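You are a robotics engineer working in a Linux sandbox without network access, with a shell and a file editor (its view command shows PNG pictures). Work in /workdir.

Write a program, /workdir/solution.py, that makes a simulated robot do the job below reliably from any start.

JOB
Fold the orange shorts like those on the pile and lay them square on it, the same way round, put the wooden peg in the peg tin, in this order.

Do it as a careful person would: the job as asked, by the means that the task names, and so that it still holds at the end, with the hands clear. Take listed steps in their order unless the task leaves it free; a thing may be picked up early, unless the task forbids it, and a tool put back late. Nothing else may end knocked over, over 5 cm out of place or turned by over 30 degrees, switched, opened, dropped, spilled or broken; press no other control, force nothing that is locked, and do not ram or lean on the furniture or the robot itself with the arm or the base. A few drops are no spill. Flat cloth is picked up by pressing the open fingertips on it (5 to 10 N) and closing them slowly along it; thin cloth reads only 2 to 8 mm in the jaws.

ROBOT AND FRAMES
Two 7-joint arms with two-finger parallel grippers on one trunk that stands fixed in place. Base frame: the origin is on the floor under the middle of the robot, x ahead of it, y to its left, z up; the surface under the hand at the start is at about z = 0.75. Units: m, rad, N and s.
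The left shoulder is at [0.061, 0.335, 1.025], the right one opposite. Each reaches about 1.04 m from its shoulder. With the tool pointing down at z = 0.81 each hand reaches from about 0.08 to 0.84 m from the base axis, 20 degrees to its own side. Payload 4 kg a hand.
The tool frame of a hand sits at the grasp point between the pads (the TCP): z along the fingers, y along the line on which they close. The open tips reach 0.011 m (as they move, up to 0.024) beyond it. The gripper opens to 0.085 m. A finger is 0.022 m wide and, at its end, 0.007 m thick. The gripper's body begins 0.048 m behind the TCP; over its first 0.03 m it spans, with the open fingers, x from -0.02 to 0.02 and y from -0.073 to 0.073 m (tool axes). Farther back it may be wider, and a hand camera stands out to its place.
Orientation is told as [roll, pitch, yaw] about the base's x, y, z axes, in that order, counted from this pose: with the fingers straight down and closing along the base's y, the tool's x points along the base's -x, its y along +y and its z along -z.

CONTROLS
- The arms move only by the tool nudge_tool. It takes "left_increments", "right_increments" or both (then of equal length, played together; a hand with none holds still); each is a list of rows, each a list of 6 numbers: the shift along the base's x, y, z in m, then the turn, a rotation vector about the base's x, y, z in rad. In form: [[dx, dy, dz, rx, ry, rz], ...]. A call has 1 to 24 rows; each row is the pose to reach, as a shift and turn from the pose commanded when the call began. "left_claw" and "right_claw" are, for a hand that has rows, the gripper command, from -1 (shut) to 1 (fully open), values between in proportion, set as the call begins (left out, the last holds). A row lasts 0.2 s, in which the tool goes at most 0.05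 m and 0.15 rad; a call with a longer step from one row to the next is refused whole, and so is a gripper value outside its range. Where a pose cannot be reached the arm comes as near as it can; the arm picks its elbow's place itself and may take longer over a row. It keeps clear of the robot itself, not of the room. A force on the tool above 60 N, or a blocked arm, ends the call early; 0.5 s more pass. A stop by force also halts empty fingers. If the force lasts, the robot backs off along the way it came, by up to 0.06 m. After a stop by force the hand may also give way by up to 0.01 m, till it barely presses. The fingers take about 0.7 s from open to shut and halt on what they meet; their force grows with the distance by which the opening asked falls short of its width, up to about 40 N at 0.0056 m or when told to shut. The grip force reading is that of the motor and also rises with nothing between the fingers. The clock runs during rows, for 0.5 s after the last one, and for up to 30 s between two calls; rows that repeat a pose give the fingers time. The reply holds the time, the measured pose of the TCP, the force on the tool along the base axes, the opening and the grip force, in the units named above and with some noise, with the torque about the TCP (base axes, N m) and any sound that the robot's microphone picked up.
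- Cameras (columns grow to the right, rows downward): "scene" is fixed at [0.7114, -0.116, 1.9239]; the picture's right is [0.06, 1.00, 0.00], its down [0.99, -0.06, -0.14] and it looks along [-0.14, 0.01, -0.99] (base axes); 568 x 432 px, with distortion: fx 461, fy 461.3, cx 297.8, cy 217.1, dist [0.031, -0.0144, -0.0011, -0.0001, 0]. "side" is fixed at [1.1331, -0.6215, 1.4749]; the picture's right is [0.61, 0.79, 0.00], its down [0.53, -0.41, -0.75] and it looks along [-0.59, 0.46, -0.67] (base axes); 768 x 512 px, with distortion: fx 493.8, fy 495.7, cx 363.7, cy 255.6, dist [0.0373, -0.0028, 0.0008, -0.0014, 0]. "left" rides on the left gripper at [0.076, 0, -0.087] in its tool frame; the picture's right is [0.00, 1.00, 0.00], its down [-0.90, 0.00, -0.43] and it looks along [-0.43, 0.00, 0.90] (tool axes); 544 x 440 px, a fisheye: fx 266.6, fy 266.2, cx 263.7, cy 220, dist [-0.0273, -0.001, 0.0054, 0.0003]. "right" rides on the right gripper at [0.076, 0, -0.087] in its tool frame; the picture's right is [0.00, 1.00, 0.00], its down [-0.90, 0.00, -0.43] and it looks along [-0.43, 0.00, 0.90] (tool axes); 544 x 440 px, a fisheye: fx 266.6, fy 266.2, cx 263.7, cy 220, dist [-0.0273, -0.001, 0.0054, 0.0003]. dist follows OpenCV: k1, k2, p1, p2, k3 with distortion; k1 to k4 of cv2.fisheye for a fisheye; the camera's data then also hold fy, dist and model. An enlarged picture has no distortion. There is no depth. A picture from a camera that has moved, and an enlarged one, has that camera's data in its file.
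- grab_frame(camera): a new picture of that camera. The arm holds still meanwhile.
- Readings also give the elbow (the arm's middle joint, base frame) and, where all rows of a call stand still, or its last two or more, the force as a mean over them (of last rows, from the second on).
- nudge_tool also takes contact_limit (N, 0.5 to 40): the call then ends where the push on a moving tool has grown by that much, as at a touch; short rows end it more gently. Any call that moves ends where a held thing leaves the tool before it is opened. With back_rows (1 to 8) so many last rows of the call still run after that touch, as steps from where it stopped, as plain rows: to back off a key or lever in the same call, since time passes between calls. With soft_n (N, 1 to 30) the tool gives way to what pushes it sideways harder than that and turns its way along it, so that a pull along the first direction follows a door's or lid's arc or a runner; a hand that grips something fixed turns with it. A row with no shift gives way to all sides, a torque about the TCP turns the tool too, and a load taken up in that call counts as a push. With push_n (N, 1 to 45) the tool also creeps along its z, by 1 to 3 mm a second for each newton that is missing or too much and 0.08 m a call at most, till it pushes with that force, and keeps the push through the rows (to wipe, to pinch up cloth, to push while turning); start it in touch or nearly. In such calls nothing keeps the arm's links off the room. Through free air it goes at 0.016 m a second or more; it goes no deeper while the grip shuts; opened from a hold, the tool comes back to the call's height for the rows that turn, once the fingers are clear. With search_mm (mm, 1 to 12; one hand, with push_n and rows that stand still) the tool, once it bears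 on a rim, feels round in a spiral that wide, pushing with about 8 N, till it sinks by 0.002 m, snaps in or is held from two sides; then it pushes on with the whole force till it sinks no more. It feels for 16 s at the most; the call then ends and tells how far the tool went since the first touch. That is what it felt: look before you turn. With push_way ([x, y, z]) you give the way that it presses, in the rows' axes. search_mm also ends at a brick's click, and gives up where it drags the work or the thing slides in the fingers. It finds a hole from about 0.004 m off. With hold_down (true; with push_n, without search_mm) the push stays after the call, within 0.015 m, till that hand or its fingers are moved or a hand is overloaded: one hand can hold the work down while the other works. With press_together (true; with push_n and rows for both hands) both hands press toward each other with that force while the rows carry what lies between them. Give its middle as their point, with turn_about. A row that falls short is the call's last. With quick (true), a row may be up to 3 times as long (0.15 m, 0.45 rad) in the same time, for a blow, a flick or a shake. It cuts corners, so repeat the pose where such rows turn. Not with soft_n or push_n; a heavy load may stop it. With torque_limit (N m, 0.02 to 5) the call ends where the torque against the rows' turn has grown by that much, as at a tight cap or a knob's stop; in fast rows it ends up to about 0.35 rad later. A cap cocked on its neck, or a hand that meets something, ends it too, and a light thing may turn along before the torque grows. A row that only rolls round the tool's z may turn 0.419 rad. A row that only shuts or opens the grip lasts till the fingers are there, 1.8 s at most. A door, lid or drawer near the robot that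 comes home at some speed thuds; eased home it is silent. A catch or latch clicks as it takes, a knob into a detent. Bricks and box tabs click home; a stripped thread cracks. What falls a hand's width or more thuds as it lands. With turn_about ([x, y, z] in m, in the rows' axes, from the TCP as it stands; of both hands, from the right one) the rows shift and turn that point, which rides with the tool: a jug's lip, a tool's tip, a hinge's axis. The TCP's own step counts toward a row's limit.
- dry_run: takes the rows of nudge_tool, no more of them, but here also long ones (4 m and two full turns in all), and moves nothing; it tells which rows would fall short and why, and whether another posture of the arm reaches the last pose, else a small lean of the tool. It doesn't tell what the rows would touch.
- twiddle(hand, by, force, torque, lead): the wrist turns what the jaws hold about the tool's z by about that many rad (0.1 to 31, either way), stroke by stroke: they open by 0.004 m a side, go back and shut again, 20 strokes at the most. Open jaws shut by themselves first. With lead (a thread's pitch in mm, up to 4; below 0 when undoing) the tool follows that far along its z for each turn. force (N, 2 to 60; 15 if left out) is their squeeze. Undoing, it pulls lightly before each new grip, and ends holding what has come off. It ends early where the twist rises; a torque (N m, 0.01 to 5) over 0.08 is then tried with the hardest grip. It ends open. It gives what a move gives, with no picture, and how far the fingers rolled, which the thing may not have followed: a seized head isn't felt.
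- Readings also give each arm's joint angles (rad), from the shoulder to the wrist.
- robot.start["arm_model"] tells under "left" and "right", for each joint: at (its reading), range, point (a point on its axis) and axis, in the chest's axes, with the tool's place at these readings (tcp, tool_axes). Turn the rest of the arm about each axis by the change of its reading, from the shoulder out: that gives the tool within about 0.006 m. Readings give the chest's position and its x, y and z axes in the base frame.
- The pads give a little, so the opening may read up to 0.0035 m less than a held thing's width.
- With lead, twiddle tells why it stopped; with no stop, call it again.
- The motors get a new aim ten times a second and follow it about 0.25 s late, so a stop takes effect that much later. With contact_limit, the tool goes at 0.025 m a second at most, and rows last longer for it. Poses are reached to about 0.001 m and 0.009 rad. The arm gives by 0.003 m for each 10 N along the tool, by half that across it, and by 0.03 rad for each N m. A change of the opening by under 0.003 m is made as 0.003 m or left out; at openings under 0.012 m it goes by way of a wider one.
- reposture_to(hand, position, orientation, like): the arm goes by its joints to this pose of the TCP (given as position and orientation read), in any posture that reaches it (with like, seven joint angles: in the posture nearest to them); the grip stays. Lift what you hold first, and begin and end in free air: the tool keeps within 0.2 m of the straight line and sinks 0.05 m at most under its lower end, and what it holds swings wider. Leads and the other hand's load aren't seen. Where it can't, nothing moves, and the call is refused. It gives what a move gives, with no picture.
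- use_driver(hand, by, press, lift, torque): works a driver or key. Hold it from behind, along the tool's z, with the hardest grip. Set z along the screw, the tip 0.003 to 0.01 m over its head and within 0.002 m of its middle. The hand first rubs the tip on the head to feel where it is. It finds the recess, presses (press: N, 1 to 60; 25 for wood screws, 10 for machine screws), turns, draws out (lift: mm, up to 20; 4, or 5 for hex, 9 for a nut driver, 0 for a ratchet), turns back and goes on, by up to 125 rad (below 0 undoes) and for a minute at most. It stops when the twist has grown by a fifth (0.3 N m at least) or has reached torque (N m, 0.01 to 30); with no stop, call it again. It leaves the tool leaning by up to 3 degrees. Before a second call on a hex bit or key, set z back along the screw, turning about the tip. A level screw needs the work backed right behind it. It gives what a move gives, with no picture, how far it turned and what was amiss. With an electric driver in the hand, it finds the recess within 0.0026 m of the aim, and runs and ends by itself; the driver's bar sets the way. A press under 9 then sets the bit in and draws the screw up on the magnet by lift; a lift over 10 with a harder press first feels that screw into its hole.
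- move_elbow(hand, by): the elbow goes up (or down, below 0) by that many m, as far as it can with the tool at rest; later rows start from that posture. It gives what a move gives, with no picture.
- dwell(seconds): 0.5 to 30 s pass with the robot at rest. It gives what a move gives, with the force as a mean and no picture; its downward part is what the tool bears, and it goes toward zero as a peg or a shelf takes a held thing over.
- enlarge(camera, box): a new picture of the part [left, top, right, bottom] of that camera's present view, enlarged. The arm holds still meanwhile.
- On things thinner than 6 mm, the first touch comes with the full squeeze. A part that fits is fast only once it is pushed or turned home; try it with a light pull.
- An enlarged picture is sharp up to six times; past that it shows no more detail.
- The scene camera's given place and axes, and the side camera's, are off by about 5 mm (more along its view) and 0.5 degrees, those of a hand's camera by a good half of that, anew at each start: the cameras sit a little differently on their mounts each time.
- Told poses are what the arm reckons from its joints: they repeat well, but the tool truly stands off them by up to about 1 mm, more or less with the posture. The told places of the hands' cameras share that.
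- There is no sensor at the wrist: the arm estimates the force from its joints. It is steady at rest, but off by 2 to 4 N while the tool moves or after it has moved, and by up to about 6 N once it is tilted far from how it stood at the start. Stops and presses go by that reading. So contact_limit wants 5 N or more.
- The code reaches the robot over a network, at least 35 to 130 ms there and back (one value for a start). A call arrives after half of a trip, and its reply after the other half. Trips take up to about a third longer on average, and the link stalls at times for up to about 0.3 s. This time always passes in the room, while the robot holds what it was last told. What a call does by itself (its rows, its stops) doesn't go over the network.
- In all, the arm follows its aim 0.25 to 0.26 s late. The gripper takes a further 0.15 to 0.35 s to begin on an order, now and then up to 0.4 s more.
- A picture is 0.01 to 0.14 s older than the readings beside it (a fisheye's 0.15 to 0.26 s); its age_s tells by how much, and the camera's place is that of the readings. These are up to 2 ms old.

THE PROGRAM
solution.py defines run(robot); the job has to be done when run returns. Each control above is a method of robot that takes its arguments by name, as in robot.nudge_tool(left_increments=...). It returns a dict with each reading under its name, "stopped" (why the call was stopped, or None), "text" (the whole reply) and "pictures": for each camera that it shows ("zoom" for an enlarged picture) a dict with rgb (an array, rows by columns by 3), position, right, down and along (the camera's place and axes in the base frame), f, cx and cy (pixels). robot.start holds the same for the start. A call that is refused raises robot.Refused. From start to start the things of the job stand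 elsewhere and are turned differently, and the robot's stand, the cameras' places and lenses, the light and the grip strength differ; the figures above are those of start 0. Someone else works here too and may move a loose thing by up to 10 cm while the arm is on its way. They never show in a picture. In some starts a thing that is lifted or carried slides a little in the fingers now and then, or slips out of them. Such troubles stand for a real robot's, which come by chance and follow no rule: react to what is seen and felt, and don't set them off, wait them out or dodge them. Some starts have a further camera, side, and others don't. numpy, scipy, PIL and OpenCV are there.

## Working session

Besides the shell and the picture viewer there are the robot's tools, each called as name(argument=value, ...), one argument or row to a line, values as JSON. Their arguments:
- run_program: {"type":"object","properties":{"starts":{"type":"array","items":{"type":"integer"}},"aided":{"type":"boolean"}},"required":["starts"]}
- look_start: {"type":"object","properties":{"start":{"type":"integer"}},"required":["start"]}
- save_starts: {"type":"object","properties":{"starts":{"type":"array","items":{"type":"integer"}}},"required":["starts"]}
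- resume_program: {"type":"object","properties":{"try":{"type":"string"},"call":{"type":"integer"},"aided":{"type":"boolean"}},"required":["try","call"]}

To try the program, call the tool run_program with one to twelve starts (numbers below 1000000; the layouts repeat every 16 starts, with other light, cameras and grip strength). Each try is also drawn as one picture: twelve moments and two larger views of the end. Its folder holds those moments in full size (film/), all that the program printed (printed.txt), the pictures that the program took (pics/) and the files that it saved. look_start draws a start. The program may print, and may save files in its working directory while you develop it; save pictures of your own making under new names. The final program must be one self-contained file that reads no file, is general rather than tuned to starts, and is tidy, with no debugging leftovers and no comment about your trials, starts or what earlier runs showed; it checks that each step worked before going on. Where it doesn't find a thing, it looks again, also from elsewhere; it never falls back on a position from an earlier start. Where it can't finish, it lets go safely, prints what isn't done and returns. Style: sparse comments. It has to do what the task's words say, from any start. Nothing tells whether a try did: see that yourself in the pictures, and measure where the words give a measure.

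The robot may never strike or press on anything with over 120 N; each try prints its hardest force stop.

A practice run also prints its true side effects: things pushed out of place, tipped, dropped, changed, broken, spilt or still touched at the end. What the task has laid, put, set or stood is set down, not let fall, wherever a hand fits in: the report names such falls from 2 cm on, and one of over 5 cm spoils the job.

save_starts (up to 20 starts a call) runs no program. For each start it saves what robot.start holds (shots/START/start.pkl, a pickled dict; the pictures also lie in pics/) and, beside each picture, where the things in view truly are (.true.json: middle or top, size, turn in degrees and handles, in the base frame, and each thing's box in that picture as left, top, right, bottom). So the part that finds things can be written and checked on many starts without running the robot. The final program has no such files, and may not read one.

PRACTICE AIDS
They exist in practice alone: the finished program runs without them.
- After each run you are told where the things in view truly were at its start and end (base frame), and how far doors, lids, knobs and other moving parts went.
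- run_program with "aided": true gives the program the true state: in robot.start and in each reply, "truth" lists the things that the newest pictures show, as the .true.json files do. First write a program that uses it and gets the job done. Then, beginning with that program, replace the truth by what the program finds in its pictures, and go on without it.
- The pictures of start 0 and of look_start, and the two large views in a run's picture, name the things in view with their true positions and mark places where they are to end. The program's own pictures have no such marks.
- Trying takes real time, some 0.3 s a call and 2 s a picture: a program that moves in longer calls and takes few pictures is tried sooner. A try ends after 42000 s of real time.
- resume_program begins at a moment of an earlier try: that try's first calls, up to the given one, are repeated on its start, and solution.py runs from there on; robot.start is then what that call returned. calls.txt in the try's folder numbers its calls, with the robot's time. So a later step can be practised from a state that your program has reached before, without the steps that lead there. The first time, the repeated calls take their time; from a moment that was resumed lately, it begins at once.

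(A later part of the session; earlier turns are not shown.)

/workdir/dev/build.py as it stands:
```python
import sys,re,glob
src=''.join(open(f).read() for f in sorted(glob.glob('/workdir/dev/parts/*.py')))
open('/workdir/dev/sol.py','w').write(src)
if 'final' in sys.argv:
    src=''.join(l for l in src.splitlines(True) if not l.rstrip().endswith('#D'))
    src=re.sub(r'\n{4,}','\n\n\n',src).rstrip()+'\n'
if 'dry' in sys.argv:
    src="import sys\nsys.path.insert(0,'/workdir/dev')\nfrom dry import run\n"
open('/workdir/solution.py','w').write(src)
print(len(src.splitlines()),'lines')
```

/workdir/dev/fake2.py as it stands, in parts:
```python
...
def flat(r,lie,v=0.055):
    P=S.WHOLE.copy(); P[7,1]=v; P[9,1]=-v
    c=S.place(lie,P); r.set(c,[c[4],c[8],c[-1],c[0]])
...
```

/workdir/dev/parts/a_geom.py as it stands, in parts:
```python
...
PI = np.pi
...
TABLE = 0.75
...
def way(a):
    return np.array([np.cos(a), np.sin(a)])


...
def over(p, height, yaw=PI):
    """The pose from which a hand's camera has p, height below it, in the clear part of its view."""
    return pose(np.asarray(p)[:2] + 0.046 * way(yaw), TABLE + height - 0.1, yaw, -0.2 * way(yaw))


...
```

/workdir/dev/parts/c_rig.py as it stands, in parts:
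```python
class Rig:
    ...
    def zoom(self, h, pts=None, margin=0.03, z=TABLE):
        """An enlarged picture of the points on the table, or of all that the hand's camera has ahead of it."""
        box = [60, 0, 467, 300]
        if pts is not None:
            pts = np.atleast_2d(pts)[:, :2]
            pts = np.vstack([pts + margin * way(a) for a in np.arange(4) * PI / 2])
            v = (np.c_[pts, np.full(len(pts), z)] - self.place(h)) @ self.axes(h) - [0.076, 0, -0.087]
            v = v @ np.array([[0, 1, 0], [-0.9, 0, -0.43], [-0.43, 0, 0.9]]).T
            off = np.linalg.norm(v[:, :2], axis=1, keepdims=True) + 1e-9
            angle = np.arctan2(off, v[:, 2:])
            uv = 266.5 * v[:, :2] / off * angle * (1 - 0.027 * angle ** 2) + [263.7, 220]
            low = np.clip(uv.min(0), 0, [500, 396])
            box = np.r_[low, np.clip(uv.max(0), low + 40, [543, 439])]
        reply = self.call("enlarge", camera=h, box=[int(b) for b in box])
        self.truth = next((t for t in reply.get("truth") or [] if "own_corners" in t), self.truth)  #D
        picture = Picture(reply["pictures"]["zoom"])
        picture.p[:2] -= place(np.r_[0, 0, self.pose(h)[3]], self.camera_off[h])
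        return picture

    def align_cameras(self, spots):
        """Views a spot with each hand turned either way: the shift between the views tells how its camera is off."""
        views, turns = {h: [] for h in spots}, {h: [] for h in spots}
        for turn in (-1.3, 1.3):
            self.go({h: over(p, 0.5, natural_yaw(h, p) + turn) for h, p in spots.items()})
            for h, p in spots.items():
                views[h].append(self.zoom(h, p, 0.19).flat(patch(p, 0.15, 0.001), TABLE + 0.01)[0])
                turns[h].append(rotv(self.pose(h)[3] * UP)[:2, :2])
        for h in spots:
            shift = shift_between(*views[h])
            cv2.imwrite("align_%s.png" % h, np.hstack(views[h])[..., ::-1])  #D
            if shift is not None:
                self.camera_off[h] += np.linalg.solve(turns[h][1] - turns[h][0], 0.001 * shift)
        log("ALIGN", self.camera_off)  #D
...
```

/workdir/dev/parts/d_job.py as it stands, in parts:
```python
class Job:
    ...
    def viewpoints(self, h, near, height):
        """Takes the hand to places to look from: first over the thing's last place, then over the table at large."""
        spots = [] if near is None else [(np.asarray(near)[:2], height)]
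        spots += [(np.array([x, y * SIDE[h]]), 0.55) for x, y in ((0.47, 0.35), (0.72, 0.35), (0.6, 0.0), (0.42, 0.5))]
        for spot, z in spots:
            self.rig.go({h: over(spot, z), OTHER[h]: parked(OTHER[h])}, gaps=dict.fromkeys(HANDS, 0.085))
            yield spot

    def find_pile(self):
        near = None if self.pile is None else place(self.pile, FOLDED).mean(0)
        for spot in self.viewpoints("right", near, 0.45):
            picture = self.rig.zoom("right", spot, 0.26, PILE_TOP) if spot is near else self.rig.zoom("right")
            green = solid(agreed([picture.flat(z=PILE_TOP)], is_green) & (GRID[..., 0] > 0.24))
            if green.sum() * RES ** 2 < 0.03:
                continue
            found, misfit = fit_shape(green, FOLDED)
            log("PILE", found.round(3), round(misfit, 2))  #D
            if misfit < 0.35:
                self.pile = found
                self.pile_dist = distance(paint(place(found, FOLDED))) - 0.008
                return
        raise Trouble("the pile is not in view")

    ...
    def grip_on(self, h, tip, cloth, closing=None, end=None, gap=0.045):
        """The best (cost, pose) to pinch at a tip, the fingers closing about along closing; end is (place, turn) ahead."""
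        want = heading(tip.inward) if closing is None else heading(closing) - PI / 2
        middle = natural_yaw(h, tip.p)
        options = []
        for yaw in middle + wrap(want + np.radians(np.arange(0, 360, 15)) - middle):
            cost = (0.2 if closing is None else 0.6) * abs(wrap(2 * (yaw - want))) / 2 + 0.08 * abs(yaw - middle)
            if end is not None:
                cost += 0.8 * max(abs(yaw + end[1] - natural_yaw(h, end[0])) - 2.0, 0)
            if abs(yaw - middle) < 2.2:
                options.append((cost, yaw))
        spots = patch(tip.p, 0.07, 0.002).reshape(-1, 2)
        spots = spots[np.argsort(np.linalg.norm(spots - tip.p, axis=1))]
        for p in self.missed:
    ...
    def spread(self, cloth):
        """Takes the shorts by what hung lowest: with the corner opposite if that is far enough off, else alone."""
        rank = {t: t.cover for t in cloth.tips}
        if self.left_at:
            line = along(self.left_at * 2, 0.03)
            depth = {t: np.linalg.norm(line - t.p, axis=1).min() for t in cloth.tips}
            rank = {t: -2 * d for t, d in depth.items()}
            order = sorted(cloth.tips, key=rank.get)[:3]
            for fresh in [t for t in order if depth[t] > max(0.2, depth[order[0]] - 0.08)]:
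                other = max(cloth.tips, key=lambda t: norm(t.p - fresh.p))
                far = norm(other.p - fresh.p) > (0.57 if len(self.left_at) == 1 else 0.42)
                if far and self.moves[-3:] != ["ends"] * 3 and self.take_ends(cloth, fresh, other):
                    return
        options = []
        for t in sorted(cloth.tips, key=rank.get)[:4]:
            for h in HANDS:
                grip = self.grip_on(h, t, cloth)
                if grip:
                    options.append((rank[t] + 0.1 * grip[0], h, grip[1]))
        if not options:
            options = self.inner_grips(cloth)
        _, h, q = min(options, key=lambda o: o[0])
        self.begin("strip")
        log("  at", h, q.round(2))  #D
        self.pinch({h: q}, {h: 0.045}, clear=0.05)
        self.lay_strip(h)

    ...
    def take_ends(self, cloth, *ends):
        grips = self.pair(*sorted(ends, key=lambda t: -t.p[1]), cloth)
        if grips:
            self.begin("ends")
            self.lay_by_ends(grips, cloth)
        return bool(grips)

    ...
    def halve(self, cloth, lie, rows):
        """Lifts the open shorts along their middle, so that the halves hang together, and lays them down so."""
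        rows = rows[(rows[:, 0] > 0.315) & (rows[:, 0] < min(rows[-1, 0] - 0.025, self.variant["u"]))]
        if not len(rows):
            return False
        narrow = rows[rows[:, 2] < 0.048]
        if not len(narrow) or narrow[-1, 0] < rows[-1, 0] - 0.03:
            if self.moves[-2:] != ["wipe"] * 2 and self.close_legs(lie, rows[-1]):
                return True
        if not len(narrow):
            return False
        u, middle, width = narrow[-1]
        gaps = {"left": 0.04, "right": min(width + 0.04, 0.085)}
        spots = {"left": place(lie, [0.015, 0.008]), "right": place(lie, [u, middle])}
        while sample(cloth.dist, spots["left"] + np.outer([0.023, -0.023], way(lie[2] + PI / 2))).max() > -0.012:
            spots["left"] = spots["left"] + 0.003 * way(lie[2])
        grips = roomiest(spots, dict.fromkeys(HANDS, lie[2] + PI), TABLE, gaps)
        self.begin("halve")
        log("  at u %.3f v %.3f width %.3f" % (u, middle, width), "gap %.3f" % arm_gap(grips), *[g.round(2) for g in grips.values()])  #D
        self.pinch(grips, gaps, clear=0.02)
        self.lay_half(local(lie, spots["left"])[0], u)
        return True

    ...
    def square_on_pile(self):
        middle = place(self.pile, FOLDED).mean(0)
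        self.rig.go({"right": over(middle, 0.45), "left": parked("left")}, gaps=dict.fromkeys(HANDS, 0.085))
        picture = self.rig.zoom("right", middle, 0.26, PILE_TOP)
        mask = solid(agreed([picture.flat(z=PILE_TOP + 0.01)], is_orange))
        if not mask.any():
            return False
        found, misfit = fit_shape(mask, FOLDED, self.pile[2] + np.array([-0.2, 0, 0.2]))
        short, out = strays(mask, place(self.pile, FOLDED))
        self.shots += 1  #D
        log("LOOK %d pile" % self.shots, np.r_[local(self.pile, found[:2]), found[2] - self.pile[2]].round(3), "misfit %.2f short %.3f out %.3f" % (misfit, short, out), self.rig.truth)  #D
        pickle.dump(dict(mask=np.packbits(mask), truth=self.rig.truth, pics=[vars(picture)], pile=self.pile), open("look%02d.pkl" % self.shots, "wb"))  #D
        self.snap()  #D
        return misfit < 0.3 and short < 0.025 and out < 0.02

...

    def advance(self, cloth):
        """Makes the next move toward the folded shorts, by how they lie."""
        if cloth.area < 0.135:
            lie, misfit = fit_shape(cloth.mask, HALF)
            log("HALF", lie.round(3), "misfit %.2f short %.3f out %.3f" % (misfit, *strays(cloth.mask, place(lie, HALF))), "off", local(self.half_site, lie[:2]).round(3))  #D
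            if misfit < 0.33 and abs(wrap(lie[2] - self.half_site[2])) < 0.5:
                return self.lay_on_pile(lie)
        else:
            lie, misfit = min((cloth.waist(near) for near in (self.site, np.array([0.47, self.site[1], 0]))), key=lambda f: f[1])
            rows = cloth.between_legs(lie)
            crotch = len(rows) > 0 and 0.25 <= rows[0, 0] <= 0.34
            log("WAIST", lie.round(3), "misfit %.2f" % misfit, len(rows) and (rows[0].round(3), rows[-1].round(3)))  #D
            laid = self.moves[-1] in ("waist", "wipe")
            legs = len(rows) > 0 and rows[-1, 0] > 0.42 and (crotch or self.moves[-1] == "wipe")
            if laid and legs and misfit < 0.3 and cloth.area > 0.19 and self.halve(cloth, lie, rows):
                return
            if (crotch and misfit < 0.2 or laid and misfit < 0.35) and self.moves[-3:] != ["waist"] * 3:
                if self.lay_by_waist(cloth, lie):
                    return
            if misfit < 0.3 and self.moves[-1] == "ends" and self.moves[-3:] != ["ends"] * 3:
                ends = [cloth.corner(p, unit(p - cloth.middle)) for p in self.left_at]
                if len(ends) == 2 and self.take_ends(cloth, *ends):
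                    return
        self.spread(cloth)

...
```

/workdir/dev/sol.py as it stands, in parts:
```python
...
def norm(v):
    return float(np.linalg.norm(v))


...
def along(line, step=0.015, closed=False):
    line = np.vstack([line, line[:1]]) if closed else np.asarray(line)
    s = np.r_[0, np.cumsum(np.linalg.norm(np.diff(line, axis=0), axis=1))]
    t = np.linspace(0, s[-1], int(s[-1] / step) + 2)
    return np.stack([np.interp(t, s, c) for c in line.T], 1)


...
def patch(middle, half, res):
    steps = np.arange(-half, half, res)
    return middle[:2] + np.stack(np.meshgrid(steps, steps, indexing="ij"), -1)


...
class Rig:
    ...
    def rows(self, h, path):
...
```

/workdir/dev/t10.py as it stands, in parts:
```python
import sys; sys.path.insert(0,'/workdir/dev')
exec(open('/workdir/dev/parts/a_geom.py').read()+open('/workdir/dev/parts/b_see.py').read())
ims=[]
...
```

```bash
cd /workdir && cat >> dev/t17.py <<'E'
    if span>0.59 and r=='strip' and len(sys.argv)>2:
      print('     left_at',np.round(j.left_at,2).tolist(),'tips',[(t.p.round(2).tolist(),round(t.cover,2)) for t in c.tips][:5],[m[:60] for m in msgs if m.startswith('PAIR')])
E
python3 dev/t17.py 012 x | grep -B1 left_at | cut -c1-260
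```

```text
012_start0.8 was ['waist'] now strip len 0.65 area 0.223 ['WAIST [ 0.31  -0.012 -0.028] misfit 0.20 (array([ 0.28 , -0.003,  0.012]), array([ 0.45 , -0.001,  0.1  ]))']
     left_at [] tips [([0.76, 0.02], 0.27), ([0.77, -0.31], 0.27), ([0.78, 0.26], 0.3), ([0.77, -0.08], 0.3), ([0.32, 0.16], 0.38)] []
--
012_start1.3 was ['strip right'] now strip len 0.70 area 0.105 ['HALF [ 0.599  0.17  -1.513] misfit 0.59 short 0.101 out 0.180 off [0.113 0.065]']
     left_at [] tips [([0.79, -0.46], 0.22), ([0.73, 0.23], 0.24), ([0.62, 0.15], 0.31), ([0.88, -0.25], 0.33), ([0.74, -0.44], 0.39)] []
--
012_start1.9 was ['ends'] now strip len 0.65 area 0.119 ['HALF [ 0.765  0.319 -2.042] misfit 0.60 short 0.067 out 0.154 off [-0.1    0.133]']
     left_at [[0.9, 0.4], [0.9, -0.13]] tips [([0.6, -0.15], 0.27), ([0.94, 0.4], 0.32), ([0.94, -0.15], 0.36), ([0.9, 0.42], 0.39), ([0.96, -0.12], 0.42)] []
012_start1.10 was ['ends'] now strip len 0.64 area 0.085 []
     left_at [[0.9, 0.43], [0.9, -0.16]] tips [([0.93, 0.45], 0.2), ([0.91, -0.19], 0.24), ([0.64, -0.07], 0.35), ([0.92, -0.14], 0.42), ([0.88, 0.44], 0.43)] []
012_start1.11 was ['strip right'] now strip len 0.66 area 0.101 ['HALF [ 0.628  0.277 -1.453] misfit 0.53 short 0.146 out 0.182 off [0.006 0.036]']
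     left_at [[0.9, 0.39], [0.9, -0.12]] tips [([0.94, 0.43], 0.25), ([0.72, -0.19], 0.27), ([0.81, 0.3], 0.33), ([0.97, -0.14], 0.35), ([0.71, 0.06], 0.42)] []
--
012_start2.4 was ['strip right'] now strip len 0.60 area 0.092 []
     left_at [] tips [([0.78, -0.47], 0.27), ([0.8, 0.12], 0.3), ([0.63, 0.03], 0.36), ([0.86, -0.08], 0.37), ([0.61, -0.06], 0.38)] []
012_start2.5 was ['strip right'] now strip len 0.65 area 0.092 []
     left_at [] tips [([0.79, -0.46], 0.19), ([0.7, 0.19], 0.28), ([0.68, -0.02], 0.29), ([0.89, 0.04], 0.34), ([0.86, -0.3], 0.38)] []
012_start2.6 was ['strip left'] now strip len 0.62 area 0.096 []
     left_at [] tips [([0.67, 0.01], 0.28), ([0.76, 0.16], 0.3), ([0.77, -0.46], 0.31), ([0.92, -0.04], 0.36), ([0.91, 0.03], 0.36)] []
--
012_start4.7 was ['waist'] now strip len 0.61 area 0.153 ['WAIST [0.567 0.107 0.039] misfit 0.21 (array([0.23 , 0.022, 0.014]), array([0.29 , 0.021, 0.232]))']
     left_at [[0.9, 0.4], [0.9, -0.13]] tips [([0.94, 0.42], 0.28), ([0.94, -0.17], 0.28), ([0.56, 0.32], 0.38), ([0.58, -0.07], 0.39), ([0.81, -0.15], 0.42)] []
--
012_start6.8 was ['strip left'] now strip len 0.63 area 0.104 ['HALF [ 0.947 -0.362  1.539] misfit 0.49 short 0.091 out 0.089 off [0.396 0.634]']
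     left_at [] tips [([0.89, -0.45], 0.3), ([0.77, 0.16], 0.34), ([0.68, 0.1], 0.35), ([0.76, -0.29], 0.35), ([0.81, 0.17], 0.41)] []
012_start6.9 was ['strip right'] now strip len 0.63 area 0.093 []
     left_at [] tips [([0.8, -0.2], 0.3), ([0.85, 0.42], 0.36), ([0.69, 0.08], 0.36), ([0.8, 0.42], 0.37), ([0.9, -0.12], 0.42)] []
012_start6.10 was ['strip left'] now strip len 0.64 area 0.116 ['HALF [ 0.915 -0.364  1.472] misfit 0.53 short 0.078 out 0.084 off [0.414 0.607]']
     left_at [] tips [([0.82, -0.44], 0.28), ([0.8, 0.2], 0.31), ([0.71, -0.06], 0.37), ([0.72, -0.28], 0.38), ([0.64, 0.13], 0.38)] []
--
012_start9.8 was ['strip right'] now strip len 0.64 area 0.103 ['HALF [ 0.873 -0.351  1.4  ] misfit 0.51 short 0.073 out 0.095 off [0.424 0.564]']
     left_at [] tips [([0.83, 0.12], 0.27), ([0.66, 0.19], 0.29), ([0.68, -0.25], 0.31), ([0.73, -0.14], 0.33), ([0.8, -0.44], 0.34)] []
--
012_start11.8 was ['strip left'] now strip len 0.60 area 0.100 ['HALF [ 0.694  0.372 -1.812] misfit 0.59 short 0.070 out 0.112 off [-0.109  0.045]']
     left_at [] tips [([0.82, 0.46], 0.33), ([0.68, 0.3], 0.33), ([0.9, -0.06], 0.34), ([0.69, -0.13], 0.35), ([0.65, -0.08], 0.36)] []
--
012_start11.11 was ['strip right'] now strip len 0.62 area 0.099 []
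     left_at [] tips [([0.8, 0.46], 0.28), ([0.7, -0.16], 0.29), ([0.71, 0.26], 0.3), ([0.85, -0.15], 0.31), ([0.92, -0.06], 0.34)] []
```

```bash
cd /workdir && python3 - <<'E'
def sub(f,a,b):
    s=open(f).read(); assert a in s,(f,a); open(f,'w').write(s.replace(a,b,1))
D='dev/parts/d_job.py'
s=open(D).read()
i=s.index("        rank = {t: t.cover for t in cloth.tips}"); j=s.index("        options = []\n        for t in sorted(cloth.tips, key=rank.get)[:4]")
s=s[:i]+'''        opposite = {t: max(cloth.tips, key=lambda o: norm(o.p - t.p)) for t in cloth.tips}
        rank, lowest, enough = {t: t.cover for t in cloth.tips}, cloth.tips, 0.6
        if self.left_at and cloth.tips:
            line = along(self.left_at * 2, 0.03)
            depth = {t: np.linalg.norm(line - t.p, axis=1).min() for t in cloth.tips}
            rank = {t: -2 * d for t, d in depth.items()}
            lowest = [t for t in sorted(cloth.tips, key=rank.get) if depth[t] > max(0.2, max(depth.values()) - 0.08)]
            enough = 0.42 if len(self.left_at) == 2 else 0.51 if self.repeated("strip", 3) else 0.57
        if not self.repeated("ends", 3):
            for t in lowest[:3]:
                if norm(opposite[t].p - t.p) > enough and self.take_ends(cloth, t, opposite[t]):
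                    return
'''+s[j:]
s=s.replace('self.moves[-2:] != ["wipe"] * 2','not self.repeated("wipe", 2)').replace('self.moves[-3:] != ["waist"] * 3','not self.repeated("waist", 3)').replace('self.moves[-3:] != ["ends"] * 3','not self.repeated("ends", 3)')
s=s.replace('''    def advance(self, cloth):''','''    def repeated(self, move, times):
        return self.moves[-times:] == [move] * times

    def advance(self, cloth):''')
s=s.replace('''        if not len(rows):
            return False
        narrow''','''        if not len(rows) or rows[-1, 2] > 0.135:
            return False
        narrow''')
open(D,'w').write(s)
E
python3 dev/build.py; (python3 dev/fake2.py 0 1 2 3 4 5 6 7 > /tmp/a.txt 2>&1 & python3 dev/fake2.py 8 9 10 11 12 13 14 15 > /tmp/b.txt 2>&1; wait); cat /tmp/a.txt /tmp/b.txt | cut -c1-220; grep -h "pile$" -A14 /tmp/fk/start{0,2,3,7}/log.txt | grep -v LOOK | head -60 | cut -c1-150
```

```text
1244 lines
0 clock 196 cpu 7 SITE [ 0.325 -0.     0.   ] cost 0.00014 | SITE2 [ 0.615  0.26  -2.094] cost 0.00000 | strip | strip | ends | ends | waist | wipe | halve | pile
1 clock 198 cpu 6 SITE [0.31  0.135 0.   ] cost 0.00094 | SITE2 [ 0.6    0.425 -2.182] cost 0.00002 | strip | strip | ends | ends | waist | wipe | halve | pile
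2 clock 185 cpu 5 SITE [ 0.31 -0.    0.  ] cost 0.00011 | SITE2 [ 0.495  0.305 -2.094] cost 0.00000 | strip | strip | ends | ends | waist | halve | pile
3 clock 188 cpu 5 SITE [0.31  0.105 0.   ] cost 0.00077 | SITE2 [ 0.495  0.41  -2.094] cost 0.00000 | strip | strip | ends | ends | waist | halve | pile
4 clock 184 cpu 6 SITE [0.325 0.105 0.087] cost 0.00204 | SITE2 [ 0.66   0.425 -2.356] cost 0.00014 | strip | strip | ends | ends | waist | halve | pile
5 clock 187 cpu 5 SITE [0.31 0.12 0.  ] cost 0.00066 | SITE2 [ 0.495  0.41  -2.094] cost 0.00000 | strip | strip | ends | ends | waist | halve | pile
6 clock 197 cpu 6 SITE [ 0.415 -0.075  0.   ] cost 0.00166 | SITE2 [ 0.645  0.26  -2.094] cost 0.00001 | strip | strip | ends | ends | waist | wipe | halve | pile
7 clock 191 cpu 6 SITE [0.37  0.06  0.087] cost 0.00460 | SITE2 [ 0.63   0.44  -2.269] cost 0.00010 | strip | strip | ends | ends | waist | halve | pile
8 clock 187 cpu 6 SITE [ 0.4    0.105 -0.175] cost 0.00200 | SITE2 [ 0.54   0.365 -2.094] cost 0.00000 | strip | strip | ends | ends | waist | halve | pile
Not done: the shorts are not folded on the pile: they would not lie flat.
9 clock 328 cpu 9 SITE [0.31 0.06 0.  ] cost 0.00049 | SITE2 [ 0.6    0.35  -2.094] cost 0.00000 | strip | strip | ends | ends | waist | halve | pile | strip | ends | waist | halve | pile | strip
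10 clock 186 cpu 5 SITE [ 0.37  -0.09   0.087] cost 0.00049 | SITE2 [ 0.51   0.245 -2.094] cost 0.00000 | strip | strip | ends | ends | waist | halve | pile
11 clock 189 cpu 6 SITE [ 0.325 -0.045  0.   ] cost 0.00006 | SITE2 [ 0.57   0.215 -2.094] cost 0.00000 | strip | strip | ends | ends | waist | halve | pile
12 clock 199 cpu 6 SITE [ 0.37  -0.06   0.087] cost 0.00097 | SITE2 [ 0.585  0.29  -2.094] cost 0.00000 | strip | strip | ends | ends | waist | wipe | halve | pile
13 clock 201 cpu 6 SITE [0.31 0.03 0.  ] cost 0.00015 | SITE2 [ 0.525  0.32  -2.094] cost 0.00000 | strip | strip | ends | ends | waist | wipe | halve | pile
14 clock 186 cpu 6 SITE [0.31 0.03 0.  ] cost 0.00009 | SITE2 [ 0.495  0.305 -2.094] cost 0.00000 | strip | strip | ends | ends | waist | halve | pile
15 clock 191 cpu 6 SITE [ 0.325 -0.015  0.   ] cost 0.00008 | SITE2 [ 0.57   0.26  -2.094] cost 0.00000 | strip | strip | ends | ends | waist | halve | pile
ACT pile
  at gap 0.213 [ 0.51  0.01  0.78  2.62  0.09 -0.05] [ 0.7  -0.1   0.78  2.62 -0.09  0.05]
  n16  0s t163.8 l 0.505 0.010 0.796 w50.0 F0 q0.1,0.3 r 0.696 -0.101 0.796 w50.0 F0 q-0.5,0.5
  n1 c 0s t164.5 l 0.505 0.010 0.775 w50.0 F0 q0.1,0.3 r 0.696 -0.101 0.775 w50.0 F0 q-0.5,0.5
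  n1 p 0s t165.2 l 0.505 0.010 0.775 w50.0 F0 q0.1,0.3 r 0.696 -0.101 0.775 w50.0 F0 q-0.5,0.5
  n2 p 0s t166.1 l 0.505 0.010 0.775 w4.0 F0 q0.1,0.3 r 0.696 -0.101 0.775 w4.0 F0 q-0.5,0.5
HELD 4.0 4.0
  n11  0s t168.8 l 0.548 0.052 1.100 w4.0 F0 q0.1,0.3 r 0.654 -0.144 1.100 w4.0 F0 q-0.5,0.5
  n10  0s t171.3 l 0.609 -0.348 1.102 w4.0 F0 q0.1,0.3 r 0.597 -0.571 1.102 w4.0 F0 q-0.5,0.5
  n17  0s t175.2 l 0.360 -0.335 0.830 w4.0 F0 q0.1,0.3 r 0.348 -0.557 0.830 w4.0 F0 q-0.5,0.5
  n1  0s t175.9 l 0.360 -0.335 0.830 w40.0 F0 q0.1,0.3 r 0.348 -0.557 0.830 w40.0 F0 q-0.5,0.5
  n6  0s t177.6 l 0.301 -0.322 0.935 w40.0 F0 q0.1,0.3 r 0.283 -0.564 0.933 w40.0 F0 q-0.5,0.5
  n21  0s t182.3 l 0.450 0.550 1.120 w85.0 F0 q0.1,0.3 r 0.447 -0.504 1.100 w85.0 F0 q-0.5,0.5
  n6  0s t184.0 l 0.389 0.340 1.000 w85.0 F0 q0.1,0.3 r 0.450 -0.550 1.120 w85.0 F0 q-0.5,0.5
--
ACT pile
  at gap 0.220 [ 0.38  0.05  0.78  2.62  0.09 -0.05] [ 0.58 -0.06  0.78  2.62  0.   -0.  ]
  n16  0s t152.8 l 0.384 0.055 0.796 w50.0 F0 q-0.1,0.3 r 0.575 -0.055 0.795 w50.0 F0 q-0.7,0.5
  n1 c 0s t153.5 l 0.384 0.055 0.775 w50.0 F0 q-0.1,0.3 r 0.575 -0.055 0.774 w50.0 F0 q-0.7,0.5
  n1 p 0s t154.2 l 0.384 0.055 0.775 w50.0 F0 q-0.1,0.3 r 0.575 -0.055 0.774 w50.0 F0 q-0.7,0.5
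  n2 p 0s t155.1 l 0.384 0.055 0.775 w4.0 F0 q-0.1,0.3 r 0.575 -0.055 0.774 w4.0 F0 q-0.7,0.5
HELD 4.0 4.0
  n11  0s t157.8 l 0.424 0.096 1.100 w4.0 F0 q-0.1,0.3 r 0.536 -0.097 1.100 w4.0 F0 q-0.7,0.5
  n11  0s t160.5 l 0.541 -0.321 1.102 w4.0 F0 q-0.1,0.3 r 0.543 -0.544 1.102 w4.0 F0 q-0.7,0.5
  n17  0s t164.4 l 0.291 -0.322 0.830 w4.0 F0 q-0.1,0.3 r 0.293 -0.545 0.830 w4.0 F0 q-0.7,0.5
  n1  0s t165.1 l 0.291 -0.322 0.830 w40.0 F0 q-0.1,0.3 r 0.293 -0.545 0.830 w40.0 F0 q-0.7,0.5
  n6  0s t166.8 l 0.238 -0.303 0.934 w40.0 F0 q-0.1,0.3 r 0.229 -0.555 0.933 w40.0 F0 q-0.7,0.5
  n20  0s t171.3 l 0.450 0.550 1.120 w85.0 F0 q-0.1,0.3 r 0.389 -0.484 1.100 w85.0 F0 q-0.7,0.5
  n8  0s t173.4 l 0.282 0.298 1.000 w85.0 F0 q-0.1,0.3 r 0.450 -0.550 1.120 w85.0 F0 q-0.7,0.5
--
ACT pile
  at gap 0.200 [ 0.39  0.16  0.78  2.62  0.   -0.  ] [ 0.58  0.05  0.78  2.62  0.   -0.  ]
  n14  0s t155.1 l 0.387 0.160 0.795 w50.0 F0 q-0.6,0.5 r 0.578 0.050 0.795 w50.0 F0 q-0.1,0.3
  n1 c 0s t155.8 l 0.387 0.160 0.774 w50.0 F0 q-0.6,0.5 r 0.578 0.050 0.774 w50.0 F0 q-0.1,0.3
  n1 p 0s t156.5 l 0.387 0.160 0.774 w50.0 F0 q-0.6,0.5 r 0.578 0.050 0.774 w50.0 F0 q-0.1,0.3
  n2 p 0s t157.4 l 0.387 0.160 0.774 w4.0 F0 q-0.6,0.5 r 0.578 0.050 0.774 w4.0 F0 q-0.1,0.3
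HELD 4.0 4.0
  n11  0s t160.1 l 0.427 0.202 1.100 w4.0 F0 q-0.6,0.5 r 0.538 0.008 1.100 w4.0 F0 q-0.1,0.3
  n10  0s t162.6 l 0.545 -0.203 1.102 w4.0 F0 q-0.6,0.5 r 0.543 -0.426 1.102 w4.0 F0 q-0.1,0.3
  n17  0s t166.5 l 0.295 -0.201 0.830 w4.0 F0 q-0.6,0.5 r 0.293 -0.424 0.830 w4.0 F0 q-0.1,0.3
  n1  0s t167.2 l 0.295 -0.201 0.830 w40.0 F0 q-0.6,0.5 r 0.293 -0.424 0.830 w40.0 F0 q-0.1,0.3
  n6  0s t168.9 l 0.232 -0.190 0.933 w40.0 F0 q-0.6,0.5 r 0.245 -0.439 0.937 w40.0 F0 q-0.1,0.3
  n18  0s t173.0 l 0.450 0.550 1.120 w85.0 F0 q-0.6,0.5 r 0.390 -0.364 1.100 w85.0 F0 q-0.1,0.3
  n6  0s t174.7 l 0.281 0.399 1.000 w85.0 F0 q-0.6,0.5 r 0.450 -0.550 1.120 w85.0 F0 q-0.1,0.3
--
ACT pile
  at gap 0.212 [ 0.48  0.21  0.78  2.44  0.08 -0.06] [ 0.65  0.07  0.78  2.44  0.08 -0.06]
  n14  0s t156.2 l 0.481 0.214 0.796 w50.0 F0 q0.5,0.4 r 0.649 0.073 0.796 w50.0 F0 q0.8,0.6
  n1 c 0s t156.9 l 0.481 0.214 0.775 w50.0 F0 q0.5,0.4 r 0.649 0.073 0.775 w50.0 F0 q0.8,0.6
  n1 p 0s t157.6 l 0.481 0.214 0.775 w50.0 F0 q0.5,0.4 r 0.649 0.073 0.775 w50.0 F0 q0.8,0.6
  n2 p 0s t158.5 l 0.481 0.214 0.775 w4.0 F0 q0.5,0.4 r 0.649 0.073 0.775 w4.0 F0 q0.8,0.6
HELD 4.0 4.0
  n11  0s t161.2 l 0.526 0.248 1.100 w4.0 F0 q0.5,0.4 r 0.604 0.039 1.100 w4.0 F0 q0.8,0.6
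  n12  0s t164.1 l 0.747 -0.199 1.102 w4.0 F0 q0.5,0.4 r 0.712 -0.419 1.102 w4.0 F0 q0.8,0.6
  n18  0s t168.2 l 0.500 -0.160 0.830 w4.0 F0 q0.5,0.4 r 0.465 -0.380 0.830 w4.0 F0 q0.8,0.6
  n1  0s t168.9 l 0.500 -0.160 0.830 w40.0 F0 q0.5,0.4 r 0.465 -0.380 0.830 w40.0 F0 q0.8,0.6
  n6  0s t170.6 l 0.439 -0.140 0.933 w40.0 F0 q0.5,0.4 r 0.400 -0.379 0.933 w40.0 F0 q0.8,0.6
  n16  0s t174.3 l 0.450 0.550 1.120 w85.0 F0 q0.5,0.4 r 0.569 -0.343 1.100 w85.0 F0 q0.8,0.6
  n6  0s t176.0 l 0.374 0.384 1.000 w85.0 F0 q0.5,0.4 r 0.450 -0.550 1.120 w85.0 F0 q0.8,0.6
```

```bash
cd /workdir && grep -E "PILE|LOOK.*pile|ALIGN|MATCH" /tmp/fk/start9/log.txt | cut -c1-150; grep -h -E "ALIGN|MATCH" /tmp/fk/start*/log.txt | cut -c1-120 | head -50
```

```text
PILE [ 0.351 -0.289  0.225] 0.02
MATCH 0.92 rival 0.66 [-6  9]
MATCH 0.95 rival 0.42 [-6  9]
ALIGN {'left': array([-0.00487295, -0.00278544]), 'right': array([-0.00462733, -0.00317681])}
PILE [ 0.345 -0.293  0.231] 0.07
LOOK 8 pile [ 0.    -0.001  0.002] misfit 0.07 short 0.033 out 0.001 {'own_corners': [[0, 0, 0.75], [0, 0, 0.75], [0, 0, 0.75], [0, 0, 0.75]], 'neck':
PILE [ 0.346 -0.293  0.23 ] 0.07
LOOK 14 pile [ 0.    -0.001  0.002] misfit 0.08 short 0.034 out 0.001 {'own_corners': [[0, 0, 0.75], [0, 0, 0.75], [0, 0, 0.75], [0, 0, 0.75]], 'neck'
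MATCH 0.97 rival 0.56 [-5  9]
MATCH 0.95 rival 0.40 [-4  9]
ALIGN {'left': array([-0.0044702 , -0.00292569]), 'right': array([-0.00426771, -0.00281169])}
MATCH 0.94 rival 0.46 [-7  8]
MATCH 0.95 rival 0.43 [-7  8]
ALIGN {'left': array([-0.004641  , -0.00298134]), 'right': array([-0.004583  , -0.00306975])}
MATCH 0.97 rival 0.57 [-5  9]
MATCH 0.54 rival 0.28 [-3  9]
ALIGN {'left': array([-0.00442484, -0.00299385]), 'right': array([-0.00416288, -0.00262764])}
MATCH 0.96 rival 0.78 [-4 10]
MATCH 0.38 rival 0.18 [-3  9]
ALIGN {'left': array([-0.00473685, -0.00296602]), 'right': array([-0.00409857, -0.00272687])}
MATCH 0.94 rival 0.58 [-5  9]
MATCH 0.95 rival 0.48 [-4  9]
ALIGN {'left': array([-0.00437754, -0.0030626 ]), 'right': array([-0.00432051, -0.00272986])}
MATCH 0.92 rival 0.66 [-5 10]
MATCH 0.98 rival 0.42 [-5  9]
ALIGN {'left': array([-0.00509076, -0.00278255]), 'right': array([-0.00442234, -0.00299755])}
MATCH 0.92 rival 0.65 [-6  9]
MATCH 0.96 rival 0.42 [-5  9]
ALIGN {'left': array([-0.00486469, -0.00279985]), 'right': array([-0.00434062, -0.00311471])}
MATCH 0.94 rival 0.66 [-5 10]
MATCH 0.96 rival 0.46 [-4  9]
ALIGN {'left': array([-0.00489734, -0.00311038]), 'right': array([-0.00424233, -0.00284983])}
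MATCH 0.92 rival 0.66 [-6  9]
MATCH 0.97 rival 0.39 [-5  9]
ALIGN {'left': array([-0.00478688, -0.00293088]), 'right': array([-0.00429624, -0.00317565])}
MATCH 0.13 rival 0.09 [-8  7]
MATCH 0.95 rival 0.43 [-7  7]
ALIGN {'left': array([0., 0.]), 'right': array([-0.0040813 , -0.00311949])}
MATCH 0.89 rival 0.64 [-7  9]
MATCH 0.97 rival 0.44 [-7  8]
ALIGN {'left': array([-0.0052091 , -0.00280536]), 'right': array([-0.00463701, -0.00298753])}
MATCH 0.10 rival 0.07 [-9  7]
MATCH 0.97 rival 0.44 [-7  8]
ALIGN {'left': array([0., 0.]), 'right': array([-0.0045724 , -0.00308552])}
MATCH 0.96 rival 0.64 [-5  9]
MATCH 0.95 rival 0.41 [-4  9]
ALIGN {'left': array([-0.00436105, -0.00308603]), 'right': array([-0.00427584, -0.00279931])}
MATCH 0.24 rival 0.10 [-8  7]
MATCH 0.92 rival 0.61 [-6  7]
ALIGN {'left': array([0., 0.]), 'right': array([-0.00398586, -0.00264588])}
MATCH 0.96 rival 0.49 [-6  9]
MATCH 0.98 rival 0.45 [-6  8]
ALIGN {'left': array([-0.00480052, -0.00290849]), 'right': array([-0.00417951, -0.00307547])}
MATCH 0.92 rival 0.66 [-6  9]
MATCH 0.95 rival 0.42 [-6  9]
ALIGN {'left': array([-0.00487295, -0.00278544]), 'right': array([-0.00462733, -0.00317681])}
```

```bash
cd /workdir && python3 - <<'E'
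def sub(f,a,b):
    s=open(f).read(); assert a in s,(f,a); open(f,'w').write(s.replace(a,b,1))
A='dev/parts/a_geom.py'; C='dev/parts/c_rig.py'; D='dev/parts/d_job.py'
sub(A,"+ 0.046 * way(yaw), TABLE + height - 0.1, yaw, -0.2 * way(yaw))","+ 0.067 * way(yaw), TABLE + height - 0.095, yaw, -0.1 * way(yaw))")
sub(C,"np.arange(4) * PI / 2])","np.arange(8) * PI / 4])")
sub(C,"self.zoom(h, p, 0.19).flat(patch(p, 0.15, 0.001)","self.zoom(h, p, 0.21).flat(patch(p, 0.145, 0.001)")
sub(D,'self.viewpoints("right", near, 0.45)','self.viewpoints("right", near, 0.5)')
sub(D,'over(middle, 0.45), "left"','over(middle, 0.5), "left"')
E
python3 dev/build.py; (python3 dev/fake2.py 0 1 2 3 4 5 6 7 > /tmp/a.txt 2>&1 & python3 dev/fake2.py 8 9 10 11 12 13 14 15 > /tmp/b.txt 2>&1; wait); cat /tmp/a.txt /tmp/b.txt | cut -c1-220 | grep -v "pile$"; grep -h -E "MATCH" /tmp/fk/start*/log.txt | cut -c1-22 | tr '\n' ' '; python3 dev/build.py dry
```

```text
1244 lines
MATCH 0.97 rival 0.58  MATCH 0.96 rival 0.44  MATCH 0.95 rival 0.50  MATCH 0.96 rival 0.44  MATCH 0.95 rival 0.59  MATCH 0.94 rival 0.45  MATCH 0.94 rival 0.65  MATCH 0.97 rival 0.44  MATCH 0.96 rival 0.59  MATCH 0.96 rival 0.46  MATCH 0.91 rival 0.66  MATCH 0.97 rival 0.45  MATCH 0.92 rival 0.66  MATCH 0.96 rival 0.43  MATCH 0.92 rival 0.65  MATCH 0.98 rival 0.47  MATCH 0.92 rival 0.64  MATCH 0.95 rival 0.46  MATCH 0.91 rival 0.66  MATCH 0.95 rival 0.44  MATCH 0.91 rival 0.66  MATCH 0.95 rival 0.45  MATCH 0.92 rival 0.65  MATCH 0.97 rival 0.46  MATCH 0.97 rival 0.67  MATCH 0.95 rival 0.44  MATCH 0.94 rival 0.57  MATCH 0.91 rival 0.69  MATCH 0.94 rival 0.58  MATCH 0.96 rival 0.45  MATCH 0.91 rival 0.65  MATCH 0.95 rival 0.43  3 lines
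```

run_program(
  starts=[1,2,6,7,11,12],
  aided=true,
)

```text
start 1: the program ran to its end; ended at 245 s after 93 calls; force stops 0; side effects: none; picture: runs/014_start1/film.png
truly, at the start (base frame, m): orange walking shorts middle [0.473, 0.053, 0.782], its own corners (two of the hem, then the upper outer ends) [[0.418, 0.074, 0.751], [0.435, -0.055, 0.751], [0.553, -0.067, 0.752], [0.569, 0.084, 0.753]], the middle of its top edge [0.498, -0.024, 0.752], 18% lying open; wooden peg middle [0.506, 0.394, 0.755], turned 15.0 degrees; peg tin top [0.344, 0.449, 0.754], turned -73.0 degrees; peg tin middle [0.344, 0.449, 0.765], turned -73.0 degrees
truly, at the end (base frame, m): orange walking shorts middle [0.46, 0.062, 0.781], its own corners (two of the hem, then the upper outer ends) [[0.418, 0.074, 0.751], [0.44, -0.057, 0.751], [0.553, -0.058, 0.753], [0.569, 0.085, 0.753]], the middle of its top edge [0.494, -0.02, 0.752], 19% lying open; wooden peg middle [0.506, 0.394, 0.755], turned 15.0 degrees; peg tin top [0.344, 0.449, 0.754], turned -73.0 degrees; peg tin middle [0.344, 0.449, 0.765], turned -73.0 degrees; folded shorts middle [0.492, -0.346, 0.774], turned -70.0 degrees; folded shorts middle [0.473, -0.352, 0.758], turned -73.0 degrees

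start 2: the program ran to its end; ended at 242 s after 91 calls; force stops 0; side effects: none; picture: runs/014_start2/film.png
truly, at the start (base frame, m): orange walking shorts middle [0.754, -0.431, 0.778], its own corners (two of the hem, then the upper outer ends) [[0.79, -0.455, 0.751], [0.785, -0.362, 0.751], [0.8, -0.349, 0.794], [0.818, -0.476, 0.76]], the middle of its top edge [0.766, -0.349, 0.801], 22% lying open; wooden peg middle [0.521, 0.345, 0.755], turned -44.0 degrees; peg tin top [0.323, 0.295, 0.754], turned -57.0 degrees; folded shorts middle [0.422, -0.451, 0.774], turned -89.0 degrees; peg tin middle [0.323, 0.295, 0.765], turned -57.0 degrees; folded shorts middle [0.404, -0.466, 0.758], turned -91.0 degrees
truly, at the end (base frame, m): orange walking shorts middle [0.754, -0.431, 0.778], its own corners (two of the hem, then the upper outer ends) [[0.79, -0.455, 0.751], [0.785, -0.362, 0.751], [0.8, -0.349, 0.794], [0.818, -0.476, 0.76]], the middle of its top edge [0.766, -0.349, 0.801], 22% lying open; wooden peg middle [0.521, 0.345, 0.755], turned -44.0 degrees; peg tin top [0.323, 0.295, 0.754], turned -57.0 degrees; peg tin middle [0.323, 0.295, 0.765], turned -57.0 degrees; folded shorts middle [0.422, -0.451, 0.774], turned -89.0 degrees; folded shorts middle [0.404, -0.466, 0.758], turned -91.0 degrees

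start 6: the program ran to its end; ended at 258 s after 97 calls; force stops 0; side effects: none; picture: runs/014_start6/film.png
truly, at the start (base frame, m): orange walking shorts middle [0.537, -0.124, 0.782], its own corners (two of the hem, then the upper outer ends) [[0.592, -0.144, 0.751], [0.575, -0.015, 0.751], [0.457, -0.003, 0.752], [0.441, -0.154, 0.753]], the middle of its top edge [0.512, -0.047, 0.752], 18% lying open; wooden peg middle [0.587, 0.269, 0.755], turned -84.0 degrees; peg tin top [0.45, 0.227, 0.754], turned -80.0 degrees; peg tin middle [0.45, 0.227, 0.765], turned -80.0 degrees
truly, at the end (base frame, m): orange walking shorts middle [0.762, -0.322, 0.77], its own corners (two of the hem, then the upper outer ends) [[0.611, -0.245, 0.756], [0.677, -0.311, 0.8], [0.637, -0.343, 0.793], [0.594, -0.309, 0.804]], the middle of its top edge [0.656, -0.315, 0.777], 22% lying open; wooden peg middle [0.587, 0.269, 0.755], turned -84.0 degrees; peg tin top [0.45, 0.227, 0.754], turned -80.0 degrees; peg tin middle [0.45, 0.227, 0.765], turned -80.0 degrees; folded shorts middle [0.535, -0.498, 0.774], turned -71.0 degrees; folded shorts middle [0.517, -0.504, 0.758], turned -74.0 degrees

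start 7: the program ran to its end; ended at 269 s after 99 calls; force stops 0; side effects: none; picture: runs/014_start7/film.png
truly, at the start (base frame, m): orange walking shorts middle [0.523, 0.103, 0.782], its own corners (two of the hem, then the upper outer ends) [[0.468, 0.124, 0.751], [0.485, -0.005, 0.751], [0.603, -0.017, 0.752], [0.619, 0.134, 0.753]], the middle of its top edge [0.548, 0.026, 0.752], 18% lying open; wooden peg middle [0.578, 0.468, 0.755], turned 113.0 degrees; peg tin top [0.415, 0.381, 0.754], turned -104.0 degrees; peg tin middle [0.415, 0.381, 0.765], turned -104.0 degrees
truly, at the end (base frame, m): orange walking shorts middle [0.763, 0.349, 0.772], its own corners (two of the hem, then the upper outer ends) [[0.553, 0.386, 0.761], [0.753, 0.284, 0.751], [0.8, 0.317, 0.751], [0.678, 0.355, 0.752]], the middle of its top edge [0.692, 0.354, 0.752], 24% lying open; wooden peg middle [0.581, 0.469, 0.755], turned 120.0 degrees; peg tin top [0.416, 0.381, 0.754], turned -105.0 degrees; peg tin middle [0.416, 0.381, 0.765], turned -105.0 degrees

start 11: the program ran to its end; ended at 246 s after 93 calls; force stops 0; side effects: none; picture: runs/014_start11/film.png
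truly, at the start (base frame, m): orange walking shorts middle [0.764, -0.509, 0.778], its own corners (two of the hem, then the upper outer ends) [[0.802, -0.53, 0.751], [0.791, -0.438, 0.751], [0.805, -0.424, 0.794], [0.831, -0.55, 0.76]], the middle of its top edge [0.771, -0.426, 0.801], 22% lying open; wooden peg middle [0.521, 0.243, 0.755], turned -81.0 degrees; peg tin top [0.362, 0.274, 0.754], turned 89.0 degrees; folded shorts middle [0.432, -0.52, 0.774], turned -86.0 degrees; folded shorts middle [0.414, -0.533, 0.758], turned -89.0 degrees; peg tin middle [0.362, 0.274, 0.765], turned 89.0 degrees
truly, at the end (base frame, m): orange walking shorts middle [0.764, -0.509, 0.778], its own corners (two of the hem, then the upper outer ends) [[0.802, -0.53, 0.751], [0.791, -0.438, 0.751], [0.805, -0.424, 0.794], [0.831, -0.55, 0.76]], the middle of its top edge [0.771, -0.426, 0.801], 22% lying open; wooden peg middle [0.521, 0.243, 0.755], turned -81.0 degrees; peg tin top [0.362, 0.274, 0.754], turned 89.0 degrees; peg tin middle [0.362, 0.274, 0.765], turned 89.0 degrees; folded shorts middle [0.432, -0.52, 0.774], turned -86.0 degrees; folded shorts middle [0.414, -0.533, 0.758], turned -89.0 degrees

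start 12: the program ran to its end; ended at 257 s after 98 calls; force stops 0; side effects: none; picture: runs/014_start12/film.png
truly, at the start (base frame, m): orange walking shorts middle [0.797, -0.472, 0.778], its own corners (two of the hem, then the upper outer ends) [[0.832, -0.498, 0.751], [0.832, -0.405, 0.751], [0.847, -0.392, 0.794], [0.859, -0.52, 0.76]], the middle of its top edge [0.813, -0.39, 0.801], 22% lying open; wooden peg middle [0.495, 0.282, 0.755], turned -28.0 degrees; peg tin top [0.353, 0.233, 0.754], turned -104.0 degrees; peg tin middle [0.353, 0.233, 0.765], turned -104.0 degrees; folded shorts middle [0.483, -0.467, 0.774], turned -89.0 degrees; folded shorts middle [0.464, -0.481, 0.758], turned -92.0 degrees
truly, at the end (base frame, m): orange walking shorts middle [0.797, -0.472, 0.778], its own corners (two of the hem, then the upper outer ends) [[0.832, -0.498, 0.751], [0.832, -0.405, 0.751], [0.847, -0.392, 0.794], [0.859, -0.52, 0.76]], the middle of its top edge [0.813, -0.39, 0.801], 22% lying open; wooden peg middle [0.495, 0.282, 0.755], turned -28.0 degrees; peg tin top [0.353, 0.233, 0.754], turned -104.0 degrees; peg tin middle [0.353, 0.233, 0.765], turned -104.0 degrees; folded shorts middle [0.483, -0.467, 0.774], turned -89.0 degrees; folded shorts middle [0.464, -0.481, 0.758], turned -92.0 degrees
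```

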